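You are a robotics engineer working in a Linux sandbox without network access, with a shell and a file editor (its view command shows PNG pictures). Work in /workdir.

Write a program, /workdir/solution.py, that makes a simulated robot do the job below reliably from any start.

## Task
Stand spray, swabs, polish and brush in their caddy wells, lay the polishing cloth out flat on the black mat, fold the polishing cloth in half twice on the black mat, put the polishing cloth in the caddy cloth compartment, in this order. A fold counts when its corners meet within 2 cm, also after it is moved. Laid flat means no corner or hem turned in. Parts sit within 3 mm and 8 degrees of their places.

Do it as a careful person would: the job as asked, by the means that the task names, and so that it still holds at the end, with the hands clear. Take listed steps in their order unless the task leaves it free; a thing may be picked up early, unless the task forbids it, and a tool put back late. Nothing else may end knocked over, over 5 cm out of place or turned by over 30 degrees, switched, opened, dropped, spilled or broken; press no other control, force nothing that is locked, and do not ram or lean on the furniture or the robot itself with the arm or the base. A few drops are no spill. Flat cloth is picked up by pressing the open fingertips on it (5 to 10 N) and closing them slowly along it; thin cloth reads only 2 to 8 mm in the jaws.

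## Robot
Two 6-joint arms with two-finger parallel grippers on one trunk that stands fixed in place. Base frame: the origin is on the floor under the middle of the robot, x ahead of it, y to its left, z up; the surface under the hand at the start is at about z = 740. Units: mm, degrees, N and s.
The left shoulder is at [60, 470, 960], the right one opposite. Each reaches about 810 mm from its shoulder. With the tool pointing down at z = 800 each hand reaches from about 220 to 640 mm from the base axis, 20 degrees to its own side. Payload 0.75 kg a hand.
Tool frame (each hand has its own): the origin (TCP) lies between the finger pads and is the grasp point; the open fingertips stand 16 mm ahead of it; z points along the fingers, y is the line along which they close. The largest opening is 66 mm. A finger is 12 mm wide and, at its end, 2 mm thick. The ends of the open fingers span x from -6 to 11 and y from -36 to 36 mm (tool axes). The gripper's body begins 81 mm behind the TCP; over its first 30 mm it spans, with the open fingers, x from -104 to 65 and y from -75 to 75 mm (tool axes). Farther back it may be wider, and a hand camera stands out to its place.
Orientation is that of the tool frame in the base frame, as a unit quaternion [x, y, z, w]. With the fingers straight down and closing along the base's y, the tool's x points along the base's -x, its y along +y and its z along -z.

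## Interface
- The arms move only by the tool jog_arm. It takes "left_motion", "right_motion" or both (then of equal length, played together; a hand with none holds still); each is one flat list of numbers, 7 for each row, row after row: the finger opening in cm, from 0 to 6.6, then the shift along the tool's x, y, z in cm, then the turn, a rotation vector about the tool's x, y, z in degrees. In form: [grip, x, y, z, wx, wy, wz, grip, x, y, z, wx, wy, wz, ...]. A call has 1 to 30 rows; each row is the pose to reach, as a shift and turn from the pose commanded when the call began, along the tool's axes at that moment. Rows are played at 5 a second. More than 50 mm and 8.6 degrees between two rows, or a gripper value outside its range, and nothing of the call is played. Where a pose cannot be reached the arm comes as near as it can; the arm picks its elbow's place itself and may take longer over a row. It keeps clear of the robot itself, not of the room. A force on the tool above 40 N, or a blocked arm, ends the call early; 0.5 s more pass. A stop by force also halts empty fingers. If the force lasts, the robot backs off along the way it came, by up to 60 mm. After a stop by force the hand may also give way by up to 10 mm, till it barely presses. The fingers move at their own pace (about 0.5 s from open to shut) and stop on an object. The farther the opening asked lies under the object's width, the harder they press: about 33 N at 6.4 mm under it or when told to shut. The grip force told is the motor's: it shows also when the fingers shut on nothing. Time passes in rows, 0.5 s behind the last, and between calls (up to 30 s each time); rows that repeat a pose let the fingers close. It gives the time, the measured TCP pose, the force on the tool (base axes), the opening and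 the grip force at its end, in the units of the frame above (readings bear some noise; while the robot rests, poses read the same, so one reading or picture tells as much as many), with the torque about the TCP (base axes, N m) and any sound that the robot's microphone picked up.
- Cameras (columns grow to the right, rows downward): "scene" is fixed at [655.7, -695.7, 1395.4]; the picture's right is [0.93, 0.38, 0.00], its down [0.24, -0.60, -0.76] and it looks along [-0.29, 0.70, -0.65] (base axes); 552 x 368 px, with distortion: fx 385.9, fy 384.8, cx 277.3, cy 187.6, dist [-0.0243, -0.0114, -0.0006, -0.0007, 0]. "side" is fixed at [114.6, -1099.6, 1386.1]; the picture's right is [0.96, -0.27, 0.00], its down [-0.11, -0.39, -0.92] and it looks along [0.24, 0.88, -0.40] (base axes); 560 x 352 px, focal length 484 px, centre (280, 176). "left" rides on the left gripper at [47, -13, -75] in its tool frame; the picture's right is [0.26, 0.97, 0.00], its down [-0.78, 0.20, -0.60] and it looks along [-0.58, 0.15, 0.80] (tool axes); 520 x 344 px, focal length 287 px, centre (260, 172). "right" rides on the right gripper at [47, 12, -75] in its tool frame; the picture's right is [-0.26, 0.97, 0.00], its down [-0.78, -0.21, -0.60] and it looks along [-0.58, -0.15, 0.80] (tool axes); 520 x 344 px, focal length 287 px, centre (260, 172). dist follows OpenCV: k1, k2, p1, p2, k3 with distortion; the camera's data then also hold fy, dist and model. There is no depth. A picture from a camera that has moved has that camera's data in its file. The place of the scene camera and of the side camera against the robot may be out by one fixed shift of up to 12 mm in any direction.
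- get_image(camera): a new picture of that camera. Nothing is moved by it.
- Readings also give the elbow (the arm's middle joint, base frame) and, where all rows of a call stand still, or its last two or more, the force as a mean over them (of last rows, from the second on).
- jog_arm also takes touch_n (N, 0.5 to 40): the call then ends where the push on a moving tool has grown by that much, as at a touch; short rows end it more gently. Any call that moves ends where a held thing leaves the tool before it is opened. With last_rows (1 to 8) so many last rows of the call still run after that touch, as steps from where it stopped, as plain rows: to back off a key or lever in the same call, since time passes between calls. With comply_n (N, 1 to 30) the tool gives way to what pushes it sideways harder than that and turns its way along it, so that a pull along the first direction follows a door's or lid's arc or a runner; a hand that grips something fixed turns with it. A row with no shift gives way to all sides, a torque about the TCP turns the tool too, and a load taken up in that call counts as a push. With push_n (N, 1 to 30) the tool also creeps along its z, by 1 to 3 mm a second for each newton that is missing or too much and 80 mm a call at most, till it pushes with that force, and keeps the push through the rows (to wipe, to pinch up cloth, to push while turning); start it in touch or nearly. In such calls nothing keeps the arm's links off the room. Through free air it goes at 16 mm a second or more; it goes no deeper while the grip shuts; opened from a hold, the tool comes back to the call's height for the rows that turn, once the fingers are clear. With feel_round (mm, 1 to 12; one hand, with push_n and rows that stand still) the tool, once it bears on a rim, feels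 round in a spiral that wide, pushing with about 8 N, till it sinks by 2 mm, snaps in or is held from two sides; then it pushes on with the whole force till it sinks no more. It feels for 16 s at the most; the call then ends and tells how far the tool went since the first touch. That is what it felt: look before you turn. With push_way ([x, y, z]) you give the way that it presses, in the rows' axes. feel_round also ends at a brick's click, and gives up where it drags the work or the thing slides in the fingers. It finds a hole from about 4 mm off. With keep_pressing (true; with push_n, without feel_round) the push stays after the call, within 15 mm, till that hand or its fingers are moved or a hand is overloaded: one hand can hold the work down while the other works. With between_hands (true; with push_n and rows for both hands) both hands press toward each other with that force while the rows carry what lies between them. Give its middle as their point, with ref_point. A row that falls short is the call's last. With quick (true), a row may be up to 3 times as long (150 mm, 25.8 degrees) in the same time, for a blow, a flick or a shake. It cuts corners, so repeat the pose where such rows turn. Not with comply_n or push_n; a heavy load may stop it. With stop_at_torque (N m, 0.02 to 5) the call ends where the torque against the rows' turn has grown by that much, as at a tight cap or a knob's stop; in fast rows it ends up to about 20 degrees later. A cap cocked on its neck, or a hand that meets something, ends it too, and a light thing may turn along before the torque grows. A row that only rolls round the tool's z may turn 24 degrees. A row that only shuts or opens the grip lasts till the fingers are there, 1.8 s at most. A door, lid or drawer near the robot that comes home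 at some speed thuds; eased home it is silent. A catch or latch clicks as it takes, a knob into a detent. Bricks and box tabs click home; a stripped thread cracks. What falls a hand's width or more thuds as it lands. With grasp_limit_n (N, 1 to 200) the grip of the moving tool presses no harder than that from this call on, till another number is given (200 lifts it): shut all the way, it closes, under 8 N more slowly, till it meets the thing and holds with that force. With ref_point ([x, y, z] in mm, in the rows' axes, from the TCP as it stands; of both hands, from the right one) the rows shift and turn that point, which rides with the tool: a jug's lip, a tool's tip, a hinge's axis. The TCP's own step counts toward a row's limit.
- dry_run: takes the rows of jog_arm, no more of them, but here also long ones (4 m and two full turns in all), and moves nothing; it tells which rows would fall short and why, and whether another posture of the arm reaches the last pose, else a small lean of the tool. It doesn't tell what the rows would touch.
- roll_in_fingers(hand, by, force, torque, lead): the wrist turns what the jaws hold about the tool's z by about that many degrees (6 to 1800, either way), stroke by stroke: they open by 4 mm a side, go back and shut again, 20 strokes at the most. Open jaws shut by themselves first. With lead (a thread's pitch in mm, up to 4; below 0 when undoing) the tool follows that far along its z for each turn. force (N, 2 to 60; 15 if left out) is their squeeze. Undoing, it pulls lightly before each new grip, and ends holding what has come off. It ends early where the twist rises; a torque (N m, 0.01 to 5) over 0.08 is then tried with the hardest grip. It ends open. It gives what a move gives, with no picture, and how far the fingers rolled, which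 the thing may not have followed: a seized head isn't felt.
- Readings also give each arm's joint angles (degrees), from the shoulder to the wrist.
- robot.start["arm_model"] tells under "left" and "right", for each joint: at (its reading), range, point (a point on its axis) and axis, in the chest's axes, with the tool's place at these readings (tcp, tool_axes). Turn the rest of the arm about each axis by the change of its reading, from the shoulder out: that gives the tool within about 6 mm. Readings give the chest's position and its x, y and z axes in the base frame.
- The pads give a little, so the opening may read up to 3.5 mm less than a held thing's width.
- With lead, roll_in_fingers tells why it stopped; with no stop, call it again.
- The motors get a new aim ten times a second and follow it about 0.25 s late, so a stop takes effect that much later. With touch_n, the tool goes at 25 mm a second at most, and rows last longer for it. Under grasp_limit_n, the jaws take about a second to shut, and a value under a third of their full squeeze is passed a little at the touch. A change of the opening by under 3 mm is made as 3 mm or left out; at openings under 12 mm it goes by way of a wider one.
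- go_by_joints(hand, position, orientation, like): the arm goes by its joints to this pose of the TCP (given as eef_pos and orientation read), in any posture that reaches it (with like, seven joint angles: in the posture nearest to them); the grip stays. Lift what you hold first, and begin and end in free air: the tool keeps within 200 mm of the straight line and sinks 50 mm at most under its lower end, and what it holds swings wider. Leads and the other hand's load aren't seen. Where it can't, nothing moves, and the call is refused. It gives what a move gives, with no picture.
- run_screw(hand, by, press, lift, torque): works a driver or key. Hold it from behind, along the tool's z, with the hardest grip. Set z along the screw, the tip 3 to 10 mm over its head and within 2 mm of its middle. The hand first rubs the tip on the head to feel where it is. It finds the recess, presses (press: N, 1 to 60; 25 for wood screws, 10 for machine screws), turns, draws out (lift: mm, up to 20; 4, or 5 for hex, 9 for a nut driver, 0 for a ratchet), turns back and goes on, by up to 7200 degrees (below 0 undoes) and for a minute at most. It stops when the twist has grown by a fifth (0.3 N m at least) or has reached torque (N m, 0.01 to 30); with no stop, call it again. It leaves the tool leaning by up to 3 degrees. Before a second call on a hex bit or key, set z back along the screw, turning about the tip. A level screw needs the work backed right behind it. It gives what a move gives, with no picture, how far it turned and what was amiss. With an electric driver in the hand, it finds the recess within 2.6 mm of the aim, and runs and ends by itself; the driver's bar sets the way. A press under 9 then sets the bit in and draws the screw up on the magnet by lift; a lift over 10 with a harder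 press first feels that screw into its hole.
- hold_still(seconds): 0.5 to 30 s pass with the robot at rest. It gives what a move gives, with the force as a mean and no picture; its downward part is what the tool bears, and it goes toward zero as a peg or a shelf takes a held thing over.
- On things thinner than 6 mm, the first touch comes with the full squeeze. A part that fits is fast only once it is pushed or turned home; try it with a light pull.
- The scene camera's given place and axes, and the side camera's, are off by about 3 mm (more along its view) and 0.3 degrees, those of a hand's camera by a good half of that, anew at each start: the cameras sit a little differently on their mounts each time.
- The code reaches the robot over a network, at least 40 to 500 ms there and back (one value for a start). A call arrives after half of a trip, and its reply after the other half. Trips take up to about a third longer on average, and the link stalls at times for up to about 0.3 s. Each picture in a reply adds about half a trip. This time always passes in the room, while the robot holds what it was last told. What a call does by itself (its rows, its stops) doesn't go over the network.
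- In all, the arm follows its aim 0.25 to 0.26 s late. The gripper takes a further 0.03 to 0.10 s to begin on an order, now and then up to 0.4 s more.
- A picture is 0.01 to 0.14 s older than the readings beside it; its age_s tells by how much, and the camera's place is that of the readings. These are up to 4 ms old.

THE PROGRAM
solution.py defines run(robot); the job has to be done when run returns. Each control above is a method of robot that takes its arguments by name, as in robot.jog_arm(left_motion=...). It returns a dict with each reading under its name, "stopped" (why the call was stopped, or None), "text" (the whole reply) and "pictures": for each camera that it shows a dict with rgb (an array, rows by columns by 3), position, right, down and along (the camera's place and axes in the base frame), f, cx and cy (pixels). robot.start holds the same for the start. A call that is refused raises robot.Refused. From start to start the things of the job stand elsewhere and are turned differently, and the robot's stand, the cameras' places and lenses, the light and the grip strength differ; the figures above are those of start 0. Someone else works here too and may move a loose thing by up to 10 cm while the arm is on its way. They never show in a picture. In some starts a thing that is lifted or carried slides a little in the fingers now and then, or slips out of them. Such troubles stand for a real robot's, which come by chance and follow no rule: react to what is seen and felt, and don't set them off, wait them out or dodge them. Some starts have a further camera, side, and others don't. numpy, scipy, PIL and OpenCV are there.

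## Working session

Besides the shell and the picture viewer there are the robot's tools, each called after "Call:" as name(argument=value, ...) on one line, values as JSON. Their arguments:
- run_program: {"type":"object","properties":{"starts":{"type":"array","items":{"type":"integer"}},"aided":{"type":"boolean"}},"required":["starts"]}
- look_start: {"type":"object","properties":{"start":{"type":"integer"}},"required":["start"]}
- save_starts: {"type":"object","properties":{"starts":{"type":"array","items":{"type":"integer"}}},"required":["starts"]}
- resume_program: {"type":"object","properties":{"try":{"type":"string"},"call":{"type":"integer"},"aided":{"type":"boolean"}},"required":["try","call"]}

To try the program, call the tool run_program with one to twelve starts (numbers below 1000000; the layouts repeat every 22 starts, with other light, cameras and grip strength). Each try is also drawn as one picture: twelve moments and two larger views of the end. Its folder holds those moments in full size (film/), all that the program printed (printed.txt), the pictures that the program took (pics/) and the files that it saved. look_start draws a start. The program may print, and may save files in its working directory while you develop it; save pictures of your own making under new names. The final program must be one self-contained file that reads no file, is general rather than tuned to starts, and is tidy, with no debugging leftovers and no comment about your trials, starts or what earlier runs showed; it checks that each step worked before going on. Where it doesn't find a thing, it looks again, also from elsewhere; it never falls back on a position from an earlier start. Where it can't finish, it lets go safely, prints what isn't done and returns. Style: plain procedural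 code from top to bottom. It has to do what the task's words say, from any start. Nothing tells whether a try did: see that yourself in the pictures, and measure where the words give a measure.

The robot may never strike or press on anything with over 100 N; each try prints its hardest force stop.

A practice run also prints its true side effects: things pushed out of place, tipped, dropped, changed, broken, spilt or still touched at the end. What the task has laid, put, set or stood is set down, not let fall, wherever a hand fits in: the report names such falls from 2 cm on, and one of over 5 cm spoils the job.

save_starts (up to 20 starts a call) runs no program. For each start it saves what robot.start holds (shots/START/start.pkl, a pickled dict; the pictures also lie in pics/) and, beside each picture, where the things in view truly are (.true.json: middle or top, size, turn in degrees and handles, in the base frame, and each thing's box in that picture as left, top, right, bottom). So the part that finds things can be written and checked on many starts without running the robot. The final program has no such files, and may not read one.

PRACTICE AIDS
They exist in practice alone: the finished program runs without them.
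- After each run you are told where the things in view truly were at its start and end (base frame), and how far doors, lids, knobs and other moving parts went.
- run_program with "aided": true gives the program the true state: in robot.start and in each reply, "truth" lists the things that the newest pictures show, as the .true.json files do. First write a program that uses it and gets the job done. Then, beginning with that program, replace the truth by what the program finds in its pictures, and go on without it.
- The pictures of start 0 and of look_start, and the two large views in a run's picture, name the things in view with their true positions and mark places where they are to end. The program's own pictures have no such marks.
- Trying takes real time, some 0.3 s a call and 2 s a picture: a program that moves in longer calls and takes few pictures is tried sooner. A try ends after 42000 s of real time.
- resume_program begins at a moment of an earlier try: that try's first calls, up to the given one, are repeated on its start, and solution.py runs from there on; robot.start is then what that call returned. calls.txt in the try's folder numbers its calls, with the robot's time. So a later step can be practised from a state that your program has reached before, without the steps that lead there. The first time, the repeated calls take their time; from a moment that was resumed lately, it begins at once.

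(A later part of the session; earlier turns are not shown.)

```bash
cd /workdir && cat src/c_see.py; diff dev/final_053.py dev/final_060.py | head -200; ls dev/*.py | tr '\n' ' '
```

```text
# ---------------------------------------------------------------- seeing the cloth

SIDE = 298.0
CELL = 1.5


def cloth_colour(view):
    """How much each pixel looks like the light blue cloth, also where it has a pale sheen or is overexposed."""
    r, g, b = np.moveaxis(view.rgb / view.light[..., None], -1, 0)
    blue = np.maximum(ramp(b - r, 0.12, 0.42), ramp(b - r, 0.1, 0.2) * ramp(view.light, 150, 190))
    glare = ramp(view.raw[..., 2] * 1.0, 235, 250) * ramp(view.raw[..., 1] * 1.0 - view.raw[..., 0], 10, 25)
    return np.maximum(blue * ramp(b - g, -0.05, 0.05) * ramp(g - r, 0.03, 0.13), glare)


def cloth_layers(views, xy, z):
    """For each view, how cloth-coloured these points look; nan where it does not see them."""
    layers = []
    for view in views:
        pixels = project(view, at(xy, z))
        layers.append(np.where(sample(view.free, pixels) > 0.99, sample(cloth_colour(view), pixels), np.nan))
    return np.array(layers)


def map_cloth(views, z=TABLE + 2):
    """The anticlockwise outline, in steps of 1 mm, of what all views show as cloth at this height, or None."""
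    grid = table_grid(frame("mat")[:2] + [20, 60], (380, 440), CELL)
    shown = (np.nan_to_num(np.fmin.reduce(cloth_layers(views, grid, z))) > 0.5).astype(np.uint8)
    for operation, size in ((cv2.MORPH_OPEN, 3), (cv2.MORPH_CLOSE, 5)):
        shown = cv2.morphologyEx(shown, operation, np.ones((size, size), np.uint8))
    contours = cv2.findContours(shown, cv2.RETR_EXTERNAL, cv2.CHAIN_APPROX_NONE)[0]
    contour = max(contours, key=cv2.contourArea, default=None)
    if contour is None or cv2.contourArea(contour) * CELL ** 2 < 3000:
        return None
    edge = gaussian_filter1d(grid[contour[:, 0, 1], contour[:, 0, 0]], 1.2, axis=0, mode="wrap")
    if cv2.contourArea(edge.astype(np.float32), True) < 0:
        edge = edge[::-1]
    length = np.r_[0, np.cumsum(norm(np.diff(edge, axis=0)))]
    edge = np.stack([np.interp(np.arange(length[-1]), length, column) for column in edge.T], -1)
    inward = unit(np.roll(edge, -2, 0) - np.roll(edge, 2, 0))[:, ::-1] * [-1, 1]
    edge -= CELL / 2 * inward
    moments = cv2.moments(edge.astype(np.float32))
    unseen = np.isnan(cloth_layers(views, edge - 5 * inward, z)).all(0)
    return SimpleNamespace(views=views, z=z, edge=edge, inward=inward, unseen=edge[unseen],
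                           share=moments["m00"] / SIDE ** 2,
                           middle=np.array([moments["m10"], moments["m01"]]) / moments["m00"])


def see_cloth():
    """Maps the cloth with both hands' cameras, and looks again where its outline leaves their sight."""
    cloth = map_cloth([snap("scene")])
    guess, apart, views = cloth.middle if cloth else frame("mat")[:2], 70.0, []
    for _ in range(3):
        for hand in HANDS:
            across = direction(outward(hand, guess) + np.pi / 2)
            for shift in (-apart, apart):
                views.append(calibrate(snap_at(hand, at(guess + shift * across, TABLE), 400, row=0.05)))
            park(hand)
        cloth = map_cloth(views)
        if cloth and len(cloth.unseen) < 8:
            break
        guess, apart = (cloth.unseen.mean(0), apart) if cloth else (frame("mat")[:2], 2 * apart)
    return cloth


def sight_shift(view, cloth, point, radius):
    """How far the outline round a point lies from where it was mapped; None if the cloth is no longer there."""
    lines = cloth.edge[:, None] + cloth.inward[:, None] * np.arange(-11.75, 12, 0.5)[:, None]
    profiles = cloth_layers([view], lines, cloth.z)[0]
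    seen = np.isfinite(profiles).all(1)
    found = seen & (profiles[:, :3].mean(1) < 0.3) & (profiles[:, -3:].mean(1) > 0.7)
    dbg("sight_shift", view.name, seen.sum(), found.sum())
    if found.sum() < 0.45 * seen.sum():
        return None
    found &= norm(cloth.edge - point) < radius
    normals, depths = cloth.inward[found], 12 - 0.5 * (profiles[found] > 0.5).sum(1)
    return np.linalg.solve(normals.T @ normals + 8 * np.eye(2), normals.T @ depths)


def fit_line(points):
    """A point on the line through these points, and its direction from the first to the last."""
    middle = points.mean(0)
    along = np.linalg.svd(points - middle, full_matrices=False)[2][0]
    return middle, along * np.sign(along @ (points[-1] - points[0]))


def crossing(first, second):
    (a, u), (b, v) = first, second
    return a + u * np.linalg.lstsq(np.c_[u, -v], b - a, rcond=None)[0][0]


def fit_box(cloth, way):
    """The outline as a four-sided figure, seen along about the heading way.

    Gives the least rectangle's yaw, depth and width; the corners (near right, far right, far left, near left),
    the outline's tips next to them, how far these fall short and the distance from each tip to the next;
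    and the depth of the outline's deepest hollow.
    """
    middle, _, angle = cv2.minAreaRect(cloth.edge.astype(np.float32))
    yaw = way + wrap(4 * (np.radians(angle) - way)) / 4
    local = to_frame(np.r_[middle, yaw], cloth.edge)
    half = np.abs(local).max(0)
    nearest = np.c_[half + local, half - local].argmin(1)
    lines = []
    for side in range(4):
        points = cloth.edge[nearest == side]
        kept = points if len(points) > 20 else cloth.edge
        for _ in range(4):
            a, u = fit_line(kept)
            off = np.abs((kept - a) @ [u[1], -u[0]])
            kept = kept[off <= np.percentile(off, 88)]
        lines.append((a, u))
    corners = np.array([crossing(lines[side], lines[(side + 1) % 4]) for side in range(4)])
    tips = cloth.edge[(cloth.edge @ direction(yaw + np.radians([-135, -45, 45, 135]))).argmax(0)]
    hull = cv2.convexHull(cloth.edge.astype(np.float32))
    return SimpleNamespace(yaw=yaw, depth=2 * half[0], width=2 * half[1], corners=corners, tips=tips,
                           dents=norm(cloth.edge[:, None] - corners).min(0), sides=norm(np.roll(tips, -1, 0) - tips),
                           hollow=max(cv2.pointPolygonTest(hull, tuple(point), True) for point in cloth.edge[::3]))


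def find_corners(cloth):
    """The points of the outline, each with how much it looks like one of the cloth's own corners lying flat."""
    edge, count = cloth.edge, len(cloth.edge)
    ahead, behind = unit(np.roll(edge, -18, 0) - edge), unit(edge - np.roll(edge, 18, 0))
    bend = np.arctan2(behind[:, 0] * ahead[:, 1] - behind[:, 1] * ahead[:, 0], (ahead * behind).sum(1))
    disc = table_grid((0, 0), (12, 12), 1.0).reshape(-1, 2)
    disc = disc[norm(disc) < 12]
    corners = []
    for i in np.flatnonzero((bend > 0.45) & (bend == maximum_filter1d(bend, 31, mode="wrap"))):
        lines = [fit_line(edge[(i + sign * np.arange(5, 26)) % count]) for sign in (1, -1)]
        point = crossing(*lines) if norm(crossing(*lines) - edge[i]) < 10 else edge[i]
        angle, bisector = np.arccos(np.clip(lines[0][1] @ lines[1][1], -1, 1)), unit(lines[0][1] + lines[1][1])
        inside = unit(disc) @ bisector > np.cos(angle / 2)
        wrong = np.abs(cloth_layers(cloth.views, point + disc, TABLE + 2) - inside).mean(1)
        wrong = wrong[np.isfinite(wrong)].mean() if np.isfinite(wrong).any() else 0.2
        quality = 1 / (1 + ((angle - np.pi / 2) / 0.35) ** 2) / (1 + (wrong / 0.1) ** 3)
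        corners.append(SimpleNamespace(index=i, point=point, bisector=heading(bisector), quality=quality))
    return corners
1376c1376
<     return 2.7 < grip_width("right") < 7.5
---
>     return 2.7 < grip_width("right") < 5.5
1434a1435,1444
> def pat_down(goals, shift):
>     """Presses the shut fingertips down beside their goals, coming in along the shift so that no corner turns over."""
>     pats = {hand: (p + shift, axes) for hand, (p, axes) in goals.items()}
>     for hand in pats:
>         set_grip(hand, 0.0)
>         lower(pats, UP - 0.55 * unit(shift))
>         press(hand, 3.0)
>     rise(pats, 28)
> 
> 
1811,1812c1821,1823
<     span = norm((fingertips("left") - fingertips("right"))[:2]) + 11
<     xy, yaw = ends["left"][0] + span * direction(BACKWARDS + np.pi / 2), ends["right"][1]
---
>     span = norm((fingertips("left") - fingertips("right"))[:2]) + 3
>     grips["right"] = (grips["left"][0] + span * unit(hem - spine), *grips["right"][1:])
>     xy, yaw = ends["left"][0] + (span + 8) * direction(BACKWARDS + np.pi / 2), ends["right"][1]
1824c1835
<     """Nudges the four loose corners from both sides, which lines them up.
---
>     """Lines up the four loose corners by nudging them from both sides, where the fingers fit, and pats them down.
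1826c1837
<     Returns the step's name, or None if the fingers do not fit beside them.
---
>     Returns the step's name, or None if no hand can get at them.
1833c1844,1845
<     if not grips or in_compartment(cloth) and np.abs(to_frame(frame("caddy"), xy) - COMPARTMENT).max() > 61:
---
>     off_middle = np.abs(to_frame(frame("caddy"), xy) - COMPARTMENT).max() if in_compartment(cloth) else 0.0
>     if not grips or off_middle > 73:
1838,1842c1850,1856
<     touch_down(goals, 3.0)
<     for gap in (34.0, 26.0, 20.0):
<         work_fingers(goals, gap, 3.0)
<         work_fingers(goals, 60.0, 3.0)
<     rise(goals, 28)
---
>     if off_middle < 61:
>         touch_down(goals, 3.0)
>         for gap in (34.0, 26.0, 20.0):
>             work_fingers(goals, gap, 3.0)
>             work_fingers(goals, 60.0, 3.0)
>         rise(goals, 28)
>     pat_down(goals, -11 * at(direction(towards), 0))
1879c1893
<     for x, y in product(range(-150, -20, 10), range(-160, -20, 20)):
---
>     for x, y in product(range(-80, -20, 10), range(-160, -20, 20)):
1883c1897
<         routes.append((300 * abs(headings[-1] - final) + norm(via - start) + norm(end - via), points, headings))
---
>         routes.append((600 * abs(headings[-1] - final - 0.07) + norm(via - start) + norm(end - via), points, headings))
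1928c1942
<         ragged = last != "square" or box.dents[2] > 6 and history[-3:] != 3 * ["square"]
---
>         ragged = last != "square" or box.dents[2] > 6 and history[-2:] != 2 * ["square"]
dev/at.py dev/bak_a1.py dev/bak_a_core_034.py dev/bak_a_core_039.py dev/bak_a_core_040.py dev/bak_a_core_042.py dev/bak_a_core_044.py dev/bak_a_core_045.py dev/bak_a_core_047.py dev/bak_a_core_049.py dev/bak_a_core_053.py dev/bak_a_core_060.py dev/bak_b1.py dev/bak_b2.py dev/bak_b_bottles_034.py dev/bak_b_bottles_040.py dev/bak_b_bottles_042.py dev/bak_b_bottles_044.py dev/bak_b_bottles_045.py dev/bak_b_bottles_047.py dev/bak_b_bottles_049.py dev/bak_b_bottles_053.py dev/bak_b_bottles_060.py dev/bak_c_hands_019.py dev/bak_c_hands_020.py dev/bak_c_hands_027.py dev/bak_c_hands_029.py dev/bak_c_hands_030.py dev/bak_c_hands_031.py dev/bak_c_hands_032.py dev/bak_c_hands_033.py dev/bak_c_hands_034.py dev/bak_c_hands_035.py dev/bak_c_hands_036.py dev/bak_c_hands_037.py dev/bak_c_hands_038.py dev/bak_c_hands_039.py dev/bak_c_hands_040.py dev/bak_c_hands_042.py dev/bak_c_hands_043.py dev/bak_c_hands_044.py dev/bak_c_hands_045.py dev/bak_c_hands_047.py dev/bak_c_hands_049.py dev/bak_c_hands_053.py dev/bak_c_hands_060.py dev/bak_c_see_034.py dev/bak_c_see_039.py dev/bak_c_see_040.py dev/bak_c_see_042.py dev/bak_c_see_044.py dev/bak_c_see_045.py dev/bak_c_see_047.py dev/bak_c_see_049.py dev/bak_c_see_053.py dev/bak_c_see_060.py dev/bak_d_cloth_019.py dev/bak_d_cloth_020.py dev/bak_d_cloth_027.py dev/bak_d_cloth_029.py dev/bak_d_cloth_030.py dev/bak_d_cloth_031.py dev/bak_d_cloth_032.py dev/bak_d_cloth_033.py dev/bak_d_cloth_034.py dev/bak_d_cloth_035.py dev/bak_d_cloth_036.py dev/bak_d_cloth_038.py dev/bak_d_cloth_039.py dev/bak_d_cloth_040.py dev/bak_d_cloth_042.py dev/bak_d_cloth_043.py dev/bak_d_cloth_044.py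 dev/bak_d_cloth_045.py dev/bak_d_cloth_047.py dev/bak_d_cloth_049.py dev/bak_d_cloth_053.py dev/bak_d_cloth_060.py dev/bak_h1.py dev/bak_s1.py dev/bak_z_main_040.py dev/bak_z_main_042.py dev/bak_z_main_044.py dev/bak_z_main_045.py dev/bak_z_main_047.py dev/bak_z_main_049.py dev/bak_z_main_053.py dev/bak_z_main_060.py dev/cal1.py dev/cal2.py dev/common.py dev/cx.py dev/dist.py dev/drags.py dev/drawn.py dev/e1.py dev/e10.py dev/e11.py dev/e12.py dev/e13.py dev/e14.py dev/e15.py dev/e2.py dev/e3.py dev/e4.py dev/e5.py dev/e6.py dev/e7.py dev/e8.py dev/e9.py dev/e9t.py dev/ed.py dev/enh.py dev/exp_base.py dev/f1.py dev/f2.py dev/final.py dev/final_053.py dev/final_060.py dev/final_063.py dev/g2.py dev/hang.py dev/insets.py dev/irons.py dev/keys.py dev/kin.py dev/lastpics.py dev/lays.py dev/lie_data.py dev/lobe.py dev/mock.py dev/mont.py dev/names.py dev/near.py dev/orth2.py dev/ortho.py dev/picat.py dev/pp.py dev/q.py dev/q2.py dev/r1.py dev/r2.py dev/r3.py dev/recal.py dev/recal2.py dev/replay.py dev/ridge.py dev/rolls.py dev/sol_044.py dev/spans.py dev/spine.py dev/spine2.py dev/st.py dev/stages.py dev/stat2.py dev/stows.py dev/sum.py dev/sum11.py dev/sum8.py dev/sumr.py dev/t_after.py dev/t_bot.py dev/t_c3.py dev/t_c3b.py dev/t_c3c.py dev/t_c3d.py dev/t_c3e.py dev/t_c3f.py dev/t_col.py dev/t_col2.py dev/t_corner.py dev/t_doubt.py dev/t_drift.py dev/t_held.py dev/t_init.py dev/t_jump.py dev/t_left.py dev/t_lie.py dev/t_lie2.py dev/t_lie3.py dev/t_maps.py dev/t_mock.py dev/t_mock7.py dev/t_mock8.py dev/t_moved.py dev/t_oor.py dev/t_pinch.py dev/t_plan.py dev/t_policy.py dev/t_prof.py dev/t_pull.py dev/t_reach.py dev/t_reach1.py dev/t_reach2.py dev/t_right.py dev/t_roll.py dev/t_search.py dev/t_see.py dev/t_shift.py dev/t_single.py dev/t_sm.py dev/t_states.py dev/t_tex.py dev/t_wb.py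 dev/tail.py dev/tops.py dev/v.py dev/v2.py dev/vis0.py dev/walks.py 
```

```bash
cd /workdir && cat dev/at.py dev/recal2.py dev/stages.py; ls runs | tail -14; ls view | tail -5; ls -t view | head
```

```text
"""at.py out cols N run:call:half[:rank] ...: top-down hand picture after that scene call"""
import sys,glob,json,cv2,numpy as np
out,cols,N=sys.argv[1],int(sys.argv[2]),int(sys.argv[3]); tiles=[]
num=lambda p:int(p.split('/')[-1].split('_')[0])
for a in sys.argv[4:]:
    d,n,half,*rank=a.split(':'); n=int(n); half=int(half); r_,s_=d.split('_')
    P=sorted(glob.glob(f'runs/{r_}_start{s_}/pics/*.png'),key=num); opts=[]
    for p in [p for p in P if n<num(p)<=n+12][:4]:
        im=cv2.imread(p); f=im.astype(float); m=((f[...,0]-f[...,2])/(f.mean(2)+10)>0.25)&(f[...,0]>=f[...,1]-4)&(f.mean(2)>90)
        _,lab,st,ce=cv2.connectedComponentsWithStats(m.astype(np.uint8)); i=1+st[1:,4].argmax()
        c=json.load(open(p[:-3]+'json')); R=np.array([c['right'],c['down'],c['along']]); o=np.array(c['position'])
        ys,xs=np.nonzero(lab==i); r=np.c_[(xs-c['cx'])/c['f'],(ys-c['cy'])/c['f'],np.ones(len(xs))]@R; t=(742-o[2])/r[:,2]; w=o+r*t[:,None]
        opts.append(((t**3).sum()/abs(742-o[2])/c['f']**2,im,R,o,c,(w[:,:2].min(0)+w[:,:2].max(0))/2,num(p)))
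    opts.sort(key=lambda o:-o[0]); _,im,R,o,c,mid,k=opts[min(int(rank[0]) if rank else 0,len(opts)-1)]
    g=np.linspace(half,-half,N); X,Y=np.meshgrid(g+mid[0],g+mid[1],indexing='ij'); l=(np.stack([X,Y,X*0+742],-1)-o)@R.T
    t=cv2.remap(im,(l[...,0]/l[...,2]*c['f']+c['cx']).astype(np.float32),(l[...,1]/l[...,2]*c['f']+c['cy']).astype(np.float32),cv2.INTER_CUBIC).astype(np.float32)
    t=np.clip(t+1.5*(cv2.GaussianBlur(t,(0,0),1)-cv2.GaussianBlur(t,(0,0),6)),0,255).astype(np.uint8)
    cv2.putText(t,f"{s_} @{n}/{k}",(4,16),0,0.55,(0,255,255),1); tiles.append(t)
tiles+=[tiles[0]*0]*(-len(tiles)%cols)
cv2.imwrite(out,np.vstack([np.hstack(tiles[i:i+cols]) for i in range(0,len(tiles),cols)]))
"""recal.py run lastpic: rebuilds the calibration of a final-build run from its pictures -> runs/<run>/cp_re.pkl"""
import sys,glob,json,pickle,cv2,numpy as np
exec(open('dev/final_053.py').read())
d='runs/'+sys.argv[1].replace('_','_start',1); last=int(sys.argv[2]); num=lambda p:int(p.split('/')[-1].split('_')[0])
MOUNT={'left':np.array([[.26,.97,0],[-.78,.2,-.6],[-.58,.15,.8]]).T,'right':np.array([[-.26,.97,0],[-.78,-.21,-.6],[-.58,-.15,.8]]).T}
S.x,S.covariance=np.zeros(36),np.diag(STATE_SIGMA**2); S.balance={n:np.ones(3) for n in(*HANDS,'scene')}; S.lit=dict.fromkeys(HANDS,0)
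S.calibrated,S.filled,S.bottles,S.caddy_known=set(),set(),{},False; S.reading={}
def view(p):
    name=p.split('_')[-1][:-4]; c=json.load(open(p[:-3]+'json')); c['rgb']=cv2.imread(p)[...,::-1].copy()
    if name in HANDS:
        A=Rotation.from_matrix(np.array([c['right'],c['down'],c['along']]).T@MOUNT[name].T).as_matrix(); q=inverse(name,np.array(c['position'])-A@HAND_CAMERA[name][0],A)
        q=q*[-1,1,1,-1,1,-1] if name=='left' else q; S.reading[name+'_joint angles']=np.degrees(np.insert(q,2,0)); S.reading[name+'_grip_width']=66
    return make_view(name,c)
P=[p for p in sorted(glob.glob(d+'/pics/*.png'),key=num) if num(p)]
v=view(P[0]); S.x[SLOT['mat']]=search_body([v],'mat'); calibrate(v)
for p in P[1:7]: calibrate(view(p))
vs=[view(p) for p in P[7:10]]; S.x[SLOT['caddy']]=search_body(vs,'caddy'); S.covariance[SLOT['caddy']]=S.covariance[:,SLOT['caddy']]=0; loosen('caddy',8,.04); S.caddy_known=True
for p in P[7:16]: calibrate(view(p))
S.filled=set(BOTTLES); cloth=None
for i,p in enumerate(P):
    if i and 'scene' in p and str(num(p)) in sys.argv[2:]: loosen('caddy',3,.02); cloth=map_cloth([calibrate(view(q)) for q in P[i+1:i+5]]); b=fit_box(cloth,BACKWARDS if cloth.share<.35 else frame('mat')[2]-ASKEW); print(sys.argv[1],num(p),round(cloth.share,3),round(b.depth),round(b.width),b.dents.round(1),b.sides.round(),round(b.hollow,1),b.corners.round().tolist())
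cloth.views=[]; del S.reading
pickle.dump((vars(S),dict(cloth=cloth)),open('view/cp_'+sys.argv[1]+'.pkl','wb'))
"""stages.py out stage rundirs: one hand picture per run at a stage (0 flat, 1 half, 2 quarter, 3 squared, -1 end), found by the long fold-2 gap"""
import sys,glob,json,cv2,numpy as np
out,stage=sys.argv[1],int(sys.argv[2]); tiles=[]
num=lambda p:int(p.split('/')[-1].split('_')[0])
for d in sys.argv[3:]:
    P=sorted(glob.glob(d+'/pics/*.png'),key=num); sc=[num(p) for p in P if 'scene' in p][2:]
    gaps=np.diff(sc); k=np.flatnonzero(gaps>66)[-1]
    n=sc[-1] if stage<0 else sc[k-1+stage]
    best=None
    for p in [p for p in P if n<num(p)<=n+12][:4]:
        im=cv2.imread(p); f=im.astype(float); m=((f[...,0]-f[...,2])/(f.mean(2)+10)>0.25)&(f[...,0]>=f[...,1]-4)&(f.mean(2)>90)
        _,lab,st,ce=cv2.connectedComponentsWithStats(m.astype(np.uint8)); i=1+st[1:,4].argmax()
        c=json.load(open(p[:-3]+'json')); R=np.array([c['right'],c['down'],c['along']]); o=np.array(c['position'])
        ys,xs=np.nonzero(lab==i); r=np.c_[(xs-c['cx'])/c['f'],(ys-c['cy'])/c['f'],np.ones(len(xs))]@R; t=(742-o[2])/r[:,2]; w=o+r*t[:,None]
        area=(t**3).sum()/abs(742-o[2])/c['f']**2
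        if best is None or area>best[0]: best=(area,im,R,o,c,(w[:,:2].min(0)+w[:,:2].max(0))/2)
    _,im,R,o,c,mid=best; half=(200,190,125,125,150)[stage]; N=400
    g=np.linspace(half,-half,N); X,Y=np.meshgrid(g+mid[0],g+mid[1],indexing='ij'); l=(np.stack([X,Y,X*0+742],-1)-o)@R.T
    t=cv2.remap(im,(l[...,0]/l[...,2]*c['f']+c['cx']).astype(np.float32),(l[...,1]/l[...,2]*c['f']+c['cy']).astype(np.float32),cv2.INTER_CUBIC)
    cv2.putText(t,f"{d.split('start')[-1]} @{n}",(4,16),0,0.55,(0,255,255),1); tiles.append(t)
tiles+=[tiles[0]*0]*(-len(tiles)%4)
cv2.imwrite(out,np.vstack([np.hstack(tiles[i:i+4]) for i in range(0,len(tiles),4)]))
062_start22060
062_start22063
063_start1031
063_start1037
063_start1038
063_start1039
063_start1040
063_start1041
063_start1042
063_start1043
063_start1044
063_start1045
063_start1046
063_start1047
states027.pkl
states029.pkl
t_lie.txt
x.png
y.png
cp_063_1042.pkl
cp_060_1029.pkl
cp_060_1036.pkl
cp_063_1039.pkl
cp_063_1047.pkl
cp_063_1046.pkl
y.png
f.py
x.png
t_lie.txt
```

```bash
cd /workdir && grep -n "^def " src/a_core.py && sed -n '/^def play/,/^def snap/p' src/a_core.py
```

```text
54:def rot(vector):
58:def rotvec(matrix):
62:def rz(a):
66:def ry(a):
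70:def norm(v):
74:def unit(v):
78:def heading(v):
82:def direction(a):
86:def wrap(a):
90:def ramp(value, low, high):
94:def at(xy, z):
99:def from_frame(origin, xy):
103:def to_frame(origin, xy):
108:def frame(body):
112:def tool_axes(yaw, lean=0.0):
117:def outward(hand, point):
122:def tipped(axes, way, angle):
127:def leaning(hand, point, yaw, lean):
132:def forward(hand, q):
139:def inverse(hand, p, axes):
153:def reachable(hand, p, axes):
164:def within_reach(hand, xy):
169:def offset_pose(hand, q, offsets, p, axes):
178:def joints(hand):
183:def pose(hand):
189:def as_read(hand, p, axes):
193:def aim(hand):
199:def rebase(hand, gain=1.0, turn_gain=0.0):
207:def grip_width(hand):
211:def play(rows, **options):
233:def move(paths, speed=200.0, openings=None, **options):
250:def go(hand, p, axes=None, speed=200.0, opening=None, **options):
256:def settle(goals, tolerance=1.5, tries=4):
266:def set_grip(hand, opening, rows=3, **options):
270:def travel(hand, p, axes, clear, speed=200.0, opening=None):
281:def park(*hands):
295:def finger_free(hand, opening, shape):
309:def make_view(name, picture):
330:def camera_pose(view, x, play_in_joints=0.0):
337:def project(view, points, camera=None):
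349:def sample(image, pixels, order=1):
353:def table_grid(centre, half, step):
358:def view_pose(hand, target, distance, yaw=None, row=0.0):
375:def outline(half, step):
386:def landmarks(view):
400:def landmark_points(marks, x, shift=0.0):
406:def landmark_pixels(view, marks, x, camera):
413:def strongest_step(profiles, allowed, offsets, least):
426:def measure_landmarks(view, marks, x, camera, span):
440:def jacobian(function, x, steps):
445:def robust_fit(residual, x, prior, covariance, noise, outlier, rounds=3):
457:def coarse_turn(view, marks):
475:def calibrate(view):
512:def balance_white(view):
521:def snap(name):
525:def look(name):
529:def search_body(views, body):
550:def loosen(body, place, yaw):
555:def snap_at(hand, target, distance, yaw=None, row=0.0):
566:def find_mat():
585:def find_caddy():
602:def begin(robot):
621:def hand_gap(first, second):
626:def room_between(goals):
631:def tip_pose(grip, height=0.0):
638:def fingertips(hand):
643:def clear_of_room(p, axes, lowest=CADDY_TOP):
def play(rows, **options):
    """Plays rows of (position, axes, opening) for each hand; returns why it stopped, or None."""
    for first in range(0, max(map(len, rows.values())), 30):
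        motions, last = {}, {}
        for hand, poses in rows.items():
            p0, axes0 = S.command[hand]
            motion = []
            for p, axes, opening in poses[first:first + 30]:
                p, axes = as_read(hand, p, axes)
                motion += [opening / 10, *(axes0.T @ (p - p0) / 10), *np.degrees(rotvec(axes0.T @ axes))]
                last[hand] = (p, axes), opening
            motions[hand + "_motion"] = [float(v) for v in motion]
        S.reading = S.robot.jog_arm(**motions, **options)
        for hand in rows:
            S.command[hand], S.opening[hand] = last[hand]
            if S.reading["stopped"]:
                rebase(hand, 1.0, 1.0)
        if S.reading["stopped"]:
            return S.reading["stopped"]
    return None


def move(paths, speed=200.0, openings=None, **options):
    """Moves one or both hands in step along straight lines through lists of (position, axes)."""
    rows = {hand: [] for hand in paths}
    now = {hand: aim(hand) for hand in paths}
    for goals in zip(*paths.values()):
        goals = dict(zip(paths, goals))
        turns = {hand: rotvec(goals[hand][1] @ now[hand][1].T) for hand in paths}
        count = max(max(norm(goals[hand][0] - now[hand][0]) / (speed / 5), norm(turns[hand]) / 0.125)
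                    for hand in paths)
        for hand, (p, axes) in now.items():
            opening = float((openings or {}).get(hand, S.opening[hand]))
            for s in np.linspace(0, 1, int(count) + 2)[1:]:
                rows[hand].append((p + s * (goals[hand][0] - p), rot(s * turns[hand]) @ axes, opening))
        now = goals
    return play(rows, **options)


def go(hand, p, axes=None, speed=200.0, opening=None, **options):
    axes = aim(hand)[1] if axes is None else axes
    openings = None if opening is None else {hand: opening}
    return move({hand: [(np.asarray(p, float), axes)]}, speed, openings, **options)


def settle(goals, tolerance=1.5, tries=4):
    """Works off the joints' friction until each hand is at its (position, axes)."""
    for _ in range(tries):
        if all(norm(pose(hand)[0] - goal[0]) < tolerance for hand, goal in goals.items()):
            break
        for hand in goals:
            rebase(hand, 0.85, 0.5)
        move({hand: [goal] for hand, goal in goals.items()})


def set_grip(hand, opening, rows=3, **options):
    play({hand: [(*aim(hand), opening)] * rows}, **options)


def travel(hand, p, axes, clear, speed=200.0, opening=None):
    """Goes to a pose by way of the height clear."""
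    p0, axes0 = aim(hand)
    path = [(at(p0, clear), axes0)] if p0[2] < clear - 5 else []
    path += [(at(p, clear), axes)] if p[2] < clear - 5 else []
    stopped = move({hand: path + [(p, axes)]}, speed, None if opening is None else {hand: opening})
    if not stopped:
        rebase(hand, 0.4, 0.3)
    return stopped


def park(*hands):
    """Takes the empty hands back to their own sides, high above the table, and opens them."""
    paths = {}
    for hand in hands:
        p, axes = aim(hand)
        side = np.sign(SHOULDER[hand][1])
        inward = at(unit(SHOULDER[hand][:2] - p[:2]), 0) * 25 * (norm(SHOULDER[hand][:2] - p[:2]) > 500)
        paths[hand] = [(at(p + inward, max(p[2], TABLE + 160)), axes),
                       (np.array([330.0, side * 340, TABLE + 290]), tool_axes(-side * 0.45))]
    move(paths, openings={hand: OPEN for hand in hands})


# ---------------------------------------------------------------- cameras

def finger_free(hand, opening, shape):
    """The pixels of a hand camera that its fingers do not cover."""
    a = np.array([263 - 1.45 * opening, 107 - 0.36 * opening])
    b = np.array([263 + 1.40 * opening, 107 + 0.35 * opening])
    shut = OPEN - opening
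    fingers = [[a + [8, -8], [0, np.interp(opening, [40, 66], [104, 84])], [0, 344],
                [56 + 2.9 * shut, 344], a + [9, 30]],
               [b + [0, -9], [520, 208 - 0.27 * shut], [520, 344], [371 - 1.9 * shut, 344], b + [-19, 20]]]
    free = np.ones(shape, np.float32)
    for finger in fingers:
        cv2.fillPoly(free, [np.round(finger).astype(np.int32)], 0)
    return free if hand == "left" else np.ascontiguousarray(free[:, ::-1])


def make_view(name, picture):
    rgb = (picture["rgb"] * S.balance[name]).astype(np.float32)
    mean = rgb.mean(2) + 10
    view = SimpleNamespace(
        name=name, raw=picture["rgb"], rgb=rgb, light=mean, colourful=(rgb.max(2) - rgb.min(2)) / mean,
        warm=(rgb[..., 0] - rgb[..., 2]) / mean, free=np.ones(mean.shape, np.float32),
        f=np.array([picture["f"], picture.get("fy", picture["f"])]),
        centre=np.array([picture["cx"], picture["cy"]]) - 0.5, dist=picture.get("dist", np.zeros(5)),
        given=(np.array(picture["position"], float), Rotation.from_matrix(
            np.array([picture["right"], picture["down"], picture["along"]]).T).as_matrix()))
    if name in HANDS:
        view.q = joints(name)
        view.free = finger_free(name, grip_width(name), mean.shape)
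        if grip_width(name) > OPEN - 1:
            # the mounts vary, so pixels next to the grey fingers count only once they have shown a colour
            S.lit[name] = np.maximum(S.lit[name], view.free * (view.colourful > 0.45) * (mean > 100))
            view.free = np.maximum(cv2.erode(view.free, np.ones((33, 11))), cv2.erode(S.lit[name], np.ones((3, 3))))
    view.p, view.axes = camera_pose(view, S.x)
    return view


def camera_pose(view, x, play_in_joints=0.0):
    own = x[SLOT[view.name]]
    p, axes = view.given
    p, axes = p + axes @ own[-3:], axes @ rot(own[-6:-3])
    return offset_pose(view.name, view.q, own[:6] + play_in_joints, p, axes) if view.name in HANDS else (p, axes)


def project(view, points, camera=None):
    p, axes = camera or (view.p, view.axes)
    local = (points - p) @ axes
    depth = np.maximum(local[..., 2], 1.0)
    x, y = local[..., 0] / depth, local[..., 1] / depth
    k1, k2, p1, p2, k3 = view.dist
    r = np.minimum(x * x + y * y, 1.5)
    radial = 1 + r * (k1 + r * (k2 + r * k3))
    return np.stack([x * radial + 2 * p1 * x * y + p2 * (r + 2 * x * x),
                     y * radial + p1 * (r + 2 * y * y) + 2 * p2 * x * y], -1) * view.f + view.centre


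def sample(image, pixels, order=1):
    return map_coordinates(image, [pixels[..., 1], pixels[..., 0]], order=order, mode="constant")


def table_grid(centre, half, step):
    xs, ys = (np.arange(c - h, c + h + step / 2, step) for c, h in zip(centre, half))
    return np.stack(np.meshgrid(xs, ys, indexing="ij"), -1)


def view_pose(hand, target, distance, yaw=None, row=0.0):
    """The steepest reachable pose whose camera sees the target from this distance.

    row turns the line of sight from the picture's middle towards its top (radians).
    """
    place, along = HAND_CAMERA[hand]
    sight = place + distance * unit(along + row * np.array([0.78, 1.3 * -along[1], 0.6]))
    yaw = outward(hand, target) if yaw is None else yaw
    for lean in np.radians(np.arange(-24, 40, 4)):
        axes = leaning(hand, target, yaw, lean)
        if reachable(hand, target - axes @ sight, axes):
            return target - axes @ sight, axes
    return None


# ---------------------------------------------------------------- mat, caddy and self-calibration

def outline(half, step):
    """Points on a rectangle's sides, with their outward normals."""
    points, normals = [], []
    for normal in np.array([[1.0, 0], [-1, 0], [0, 1], [0, -1]]):
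        length = half @ np.abs(normal[::-1])
        for s in np.linspace(6 - length, length - 6, int(2 * length / step)):
            points.append(normal * half + s * normal[::-1])
            normals.append(normal)
    return np.array(points), np.array(normals)


def landmarks(view):
    """Edge points of mat, caddy and wells: rows of x, y, normal, z and kind (0 mat, 1 caddy, 2 well)."""
    points, normals = outline(MAT_HALF + 0.3, 10)
    rows = [np.c_[points, normals, np.full(len(points), TABLE), np.zeros(len(points))]]
    points, normals = outline(CADDY_HALF - 0.4, 7)
    wall_seen = ((to_frame(frame("caddy"), view.p) - points) * normals).sum(1) > 0
    rows.append(np.c_[points, normals, np.where(wall_seen, TABLE, CADDY_TOP), np.ones(len(points))])
    normals = direction(np.arange(24) * np.pi / 12).T
    for name, (x, y, radius) in WELLS.items():
        if name not in S.filled:
            rows.append(np.c_[[x, y] + radius * normals, normals, np.full(24, CADDY_TOP), np.full(24, 2)])
    return np.vstack(rows if S.caddy_known else rows[:1])


def landmark_points(marks, x, shift=0.0):
    xy = marks[:, :2] + shift
    return at(np.where(marks[:, 5:] == 0, from_frame(x[SLOT["mat"]], xy), from_frame(x[SLOT["caddy"]], xy)),
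              marks[:, 4])


def landmark_pixels(view, marks, x, camera):
    """The landmarks' pixels and their outward normals in the picture."""
    pixels = project(view, landmark_points(marks, x), camera)
    along = project(view, landmark_points(marks, x, marks[:, [3, 2]] * [-1, 1]), camera) - pixels
    return pixels, unit(along[:, ::-1] * [-1, 1])


def strongest_step(profiles, allowed, offsets, least):
    """Sub-pixel place of the best rising step in each profile (sampled at half pixels)."""
    climb = np.where(allowed, profiles[:, 8:-4] - profiles[:, 4:-8], 0)
    offsets = offsets[6:-6]
    peak = (climb >= np.roll(climb, 1, 1)) & (climb >= np.roll(climb, -1, 1))
    score = peak * np.minimum(climb, 3 * least + 0.2 * climb) * (1 - 0.5 * (offsets / offsets[-1]) ** 2)
    best = score[:, 1:-1].argmax(1) + 1
    rows = np.arange(len(climb))
    a, b, c = climb[rows, best - 1], climb[rows, best], climb[rows, best + 1]
    found = (score[rows, best] > least) & (a > 0) & (c > 0)
    return found, offsets[best] + 0.5 * np.clip((a - c) / (2 * (a - 2 * b + c) - 1e-6), -0.5, 0.5)


def measure_landmarks(view, marks, x, camera, span):
    """Searches across each edge; returns which could be seen, which were found, and where."""
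    pixels, normals = landmark_pixels(view, marks, x, camera)
    offsets = np.arange(-span - 3, span + 3.1, 0.5)
    lines = pixels[:, None] + normals[:, None] * offsets[:, None]
    kind = marks[:, 5:]
    red, light = sample(view.rgb[..., 0], lines), sample(view.light, lines)
    profiles = np.where(kind == 0, red, np.where(kind == 1, red - sample(view.rgb[..., 2], lines), 2 * light))
    free, grey = sample(view.free, lines) > 0.99, sample(view.colourful, lines) < 0.35
    outside = np.where(kind == 2, grey[:, 12:] & (light[:, 12:] < 190), sample(view.warm, lines)[:, 10:-2] > 0.15)
    found, shift = strongest_step(profiles, free[:, :-12] & free[:, 12:] & grey[:, :-12] & outside, offsets, 15)
    return free.all(1), found, pixels + normals * shift[:, None], normals


def jacobian(function, x, steps):
    base = function(x)
    return base, np.array([(function(x + step) - base) / step.sum() for step in np.diag(steps)]).T


def robust_fit(residual, x, prior, covariance, noise, outlier, rounds=3):
    """Gauss-Newton fit with a Gaussian prior; returns the estimate and its covariance."""
    information = np.linalg.inv(covariance)
    steps = 0.01 * np.sqrt(np.diag(covariance))
    for _ in range(rounds):
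        r, slope = jacobian(residual, x, steps)
        weighted = slope.T / (1 + (r / outlier) ** 2) / noise ** 2
        hessian = weighted @ slope + information
        x = x - np.linalg.solve(hessian, weighted @ r + information @ (x - prior))
    return x, np.linalg.inv(hessian)


def coarse_turn(view, marks):
    """The turn of a hand camera that best lays the landmarks on the picture's edges."""
    pixels, normals = landmark_pixels(view, marks, S.x, None)
    near = (np.abs(pixels - view.centre) < view.centre + 60).all(1) & (marks[:, 5] < 2)
    points, normals = landmark_points(marks, S.x)[near][::2], normals[near][::2]
    pivot = forward(view.name, view.q)[0]
    steps = np.radians(np.arange(-9, 9.1, 1.0))
    turns = np.stack(np.meshgrid(steps, steps, steps), -1).reshape(-1, 3)
    pixels = project(view, (points - pivot) @ rot(turns) + pivot)
    colour = cv2.GaussianBlur(np.clip(view.warm, 0.1, 0.4) / 0.3, (0, 0), 2)
    grey = cv2.GaussianBlur((view.colourful < 0.3).astype(np.float32), (0, 0), 2)
    inner, outer = pixels - 3 * normals, pixels + 3 * normals
    fit = (sample(colour, outer, 0) - sample(colour, inner, 0)) * sample(grey, inner, 0) - 0.1
    score = (fit * sample(view.free, inner, 0) * sample(view.free, outer, 0)).sum(1) - 10 * norm(turns)
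    turn = rot(turns[score.argmax()])
    return pivot + turn @ (view.p - pivot), turn @ view.axes


def calibrate(view):
    """Refines the state and the view's pose from the edges in it; notes whether they fit."""
    marks = landmarks(view)
    size = len(S.x)
    prior = np.r_[S.x, np.zeros(6)]
    covariance = np.diag(np.r_[np.zeros(size), np.full(6, JOINT_PLAY ** 2)])
    covariance[:size, :size] = S.covariance
    camera, spans = (view.p, view.axes), (7, 4, 2.5)
    if view.name not in S.calibrated:
        camera, spans = coarse_turn(view, marks) if view.name in HANDS else camera, (12, 7, 4, 2.5)
    x = prior
    for span in spans:
        seen, found, pixels, normals = measure_landmarks(view, marks, x, camera, span)

        def residual(v):
            predicted = project(view, landmark_points(marks[found], v), camera_pose(view, v, v[size:]))
            return ((predicted - pixels[found]) * normals[found]).sum(1)

        if span == 12:
            x, _ = robust_fit(residual, x, prior, covariance, 4.0, 100.0, 2)
        x, fitted = robust_fit(residual, x, prior, covariance, span / 3, span / 5)
        camera = camera_pose(view, x, x[size:])
    good = found.copy()
    good[found] = np.abs(residual(x)) < 1.0
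    view.caddy_edges = (good & (marks[:, 5] == 1)).sum()
    surprise = (x - prior) @ np.linalg.solve(covariance, x - prior)
    view.fits = good.sum() >= max(15, 0.3 * seen.sum()) and surprise < 60
    if not view.fits and seen.sum() > 20: dbg("cal", view.name, good.sum(), seen.sum(), surprise)
    if view.fits:
        S.x, S.covariance = x[:size], fitted[:size, :size]
        view.p, view.axes = camera
        S.calibrated.add(view.name)
        if not S.caddy_known:
            balance_white(view)
    return view


def balance_white(view):
    """Takes the mat's grey as the camera's neutral colour."""
    pixels = project(view, at(from_frame(frame("mat"), table_grid((0, 0), MAT_HALF - 15, 10)), TABLE))
    pixels = pixels[(sample(view.free, pixels) > 0.99) & (sample(view.colourful, pixels) < 0.35)]
    if len(pixels) > 50:
        grey = np.array([np.median(sample(view.rgb[..., k], pixels)) for k in range(3)])
        S.balance[view.name] = S.balance[view.name] * grey.mean() / grey


def snap(name):
```

```bash
cd /workdir && for s in 1047 1039 1046; do echo $s $(ls runs/063_start$s/pics | grep scene.png | cut -d_ -f1 | sort -n | tr '\n' ' '); done; sed -n '/^def tip_pose/,$p' src/a_core.py; sed -n 1,52p src/a_core.py
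```

```text
1047 000 002 226 265 314 342 383 436 525 565 606 640 665 690
1039 000 002 235 262 301 348 376 418 468 561 601 640 674 699 724
1046 000 002 232 271 307 351 407 436 487 535 580 608 649 700 746 774 824 869 897 940 985 1013 1055 1099 1127 1168 1212 1240 1282 1326 1353 1404 1448 1476 1527 1571 1608 1659 1703 1730 1771 1815
def tip_pose(grip, height=0.0):
    """The tool pose whose lowest fingertip edge is this high over the grip's place."""
    xy, yaw, lean = grip
    axes = tool_axes(yaw, lean)
    return at(xy, TABLE + height) - TIP * axes[:, 2] - np.interp(lean, [-0.15, 0.15], [-6, 9]) * axes[:, 0], axes


def fingertips(hand):
    p, axes = pose(hand)
    return p + TIP * axes[:, 2]


def clear_of_room(p, axes, lowest=CADDY_TOP):
    """The hand's body keeps off the robot's platform and the caddy, and elsewhere well above lowest."""
    middles, radii = p + HAND_BALLS[:-1, :3] @ axes.T, HAND_BALLS[:-1, 3:]
    over_caddy = (np.abs(to_frame(frame("caddy"), middles)) < CADDY_HALF + radii).all(1)
    x, _, z = (middles - radii).T
    return (z > np.where(x < PLATFORM_FRONT, PLATFORM_TOP, np.where(over_caddy, CADDY_TOP, lowest) + 12)).all()
"""Stands four bottles in their caddy wells, then spreads, folds and stows the polishing cloth.

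Lengths are in mm and angles in radians unless a name says otherwise. Poses are true poses in the
base frame: the arms' joint offsets are estimated from the edges of the mat and the caddy.
"""
from itertools import permutations, product, takewhile
from types import SimpleNamespace

import cv2
import numpy as np
from scipy.ndimage import gaussian_filter1d, map_coordinates, maximum_filter1d
from scipy.spatial.transform import Rotation

HANDS = ("left", "right")
UP = np.array([0.0, 0.0, 1.0])
TABLE = 740.0
OPEN = 66.0
TIP = 16.0
SHOULDER = {"left": np.array([60.0, 470.0, 960.0]), "right": np.array([60.0, -470.0, 960.0])}
UPPER_ARM = np.array([59.55, 0.0, 300.0])
FOREARM = 300.0
WRIST_TO_TCP = 200.0
REACH = 588.0
TRUNK_FRONT, TRUNK_SIDE, TRUNK_TOP = 226.0, 300.0, 1045.0
HAND_CAMERA = {"left": (np.array([47.0, -13.0, -75.0]), np.array([-0.577, 0.154, 0.802])),
               "right": (np.array([47.0, 13.0, -75.0]), np.array([-0.577, -0.154, 0.802]))}

MAT_HALF = np.array([235.0, 198.0])
CADDY_HALF = np.array([102.0, 142.0])
CADDY_TOP = TABLE + 26.0
CADDY_FLOOR = TABLE + 4.0
COMPARTMENT = np.array([0.0, -40.0])
# x, y and radius of each well in the caddy's frame
WELLS = {"spray": (73.5, 99.4, 16.35), "swabs": (23.5, 99.4, 13.45),
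         "polish": (-24.3, 99.4, 12.5), "brush": (-69.15, 99.4, 9.5)}

# Layout of the estimated state: per hand six joint offsets and the camera's turn and shift,
# the scene camera's turn and shift, and x, y and yaw of the mat and of the caddy.
SLOT = {"left": slice(0, 12), "right": slice(12, 24), "scene": slice(24, 30),
        "mat": slice(30, 33), "caddy": slice(33, 36)}
HAND_SIGMA = np.r_[[0.017] * 3, [0.045] * 3, [0.003] * 3, [1.5] * 3]
STATE_SIGMA = np.r_[HAND_SIGMA, HAND_SIGMA, [0.006] * 3, [7.0] * 3, [15.0, 15.0, 0.04] * 2]
JOINT_PLAY = 0.002

S = SimpleNamespace()


class Unfinished(Exception):
    """A step could not be done."""


# ---------------------------------------------------------------- geometry
```

```bash
cd /workdir && python3 dev/at.py view/x.png 4 420 063_1047:525:125:0 063_1047:525:125:1 063_1047:565:125:0 063_1047:690:125:0 063_1039:561:125:0 063_1039:561:125:1 063_1039:601:125:0 063_1039:724:125:0 && grep -n "^ *4[0-9][0-9] \|^ *5[0-2][0-9] " runs/063_start1047/calls.txt | cut -c1-150 | sed -n '95,130p'; ls runs/063_start1047/film
```

```text
494:494 664.4 s jog_arm
495:495 665.2 s jog_arm
496:496 666.0 s jog_arm
497:497 666.8 s jog_arm
498:498 667.6 s jog_arm
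499:499 668.4 s jog_arm
500:500 671.0 s jog_arm
501:501 673.6 s jog_arm
502:502 675.8 s jog_arm
503:503 678.5 s jog_arm
504:504 681.1 s jog_arm
505:505 683.2 s jog_arm
506:506 684.8 s jog_arm
507:507 687.6 s jog_arm
508:508 689.0 s jog_arm
509:509 690.0 s jog_arm
510:510 691.5 s jog_arm
511:511 692.3 s jog_arm
512:512 693.3 s jog_arm
513:513 694.3 s jog_arm
514:514 695.1 s jog_arm
515:515 697.6 s jog_arm
516:516 699.0 s jog_arm
517:517 700.0 s jog_arm
518:518 702.4 s jog_arm
519:519 702.5 s get_image
520:520 705.0 s jog_arm
521:521 705.0 s get_image
522:522 706.4 s jog_arm
523:523 706.4 s get_image
524:524 709.0 s jog_arm
525:525 710.8 s jog_arm
526:526 710.8 s get_image
527:527 712.2 s jog_arm
528:528 712.3 s get_image
529:529 714.9 s jog_arm
00_0s.png
01_37s.png
02_97s.png
03_137s.png
04_211s.png
05_270s.png
06_412s.png
07_523s.png
08_648s.png
09_702s.png
10_826s.png
11_903s.png
```

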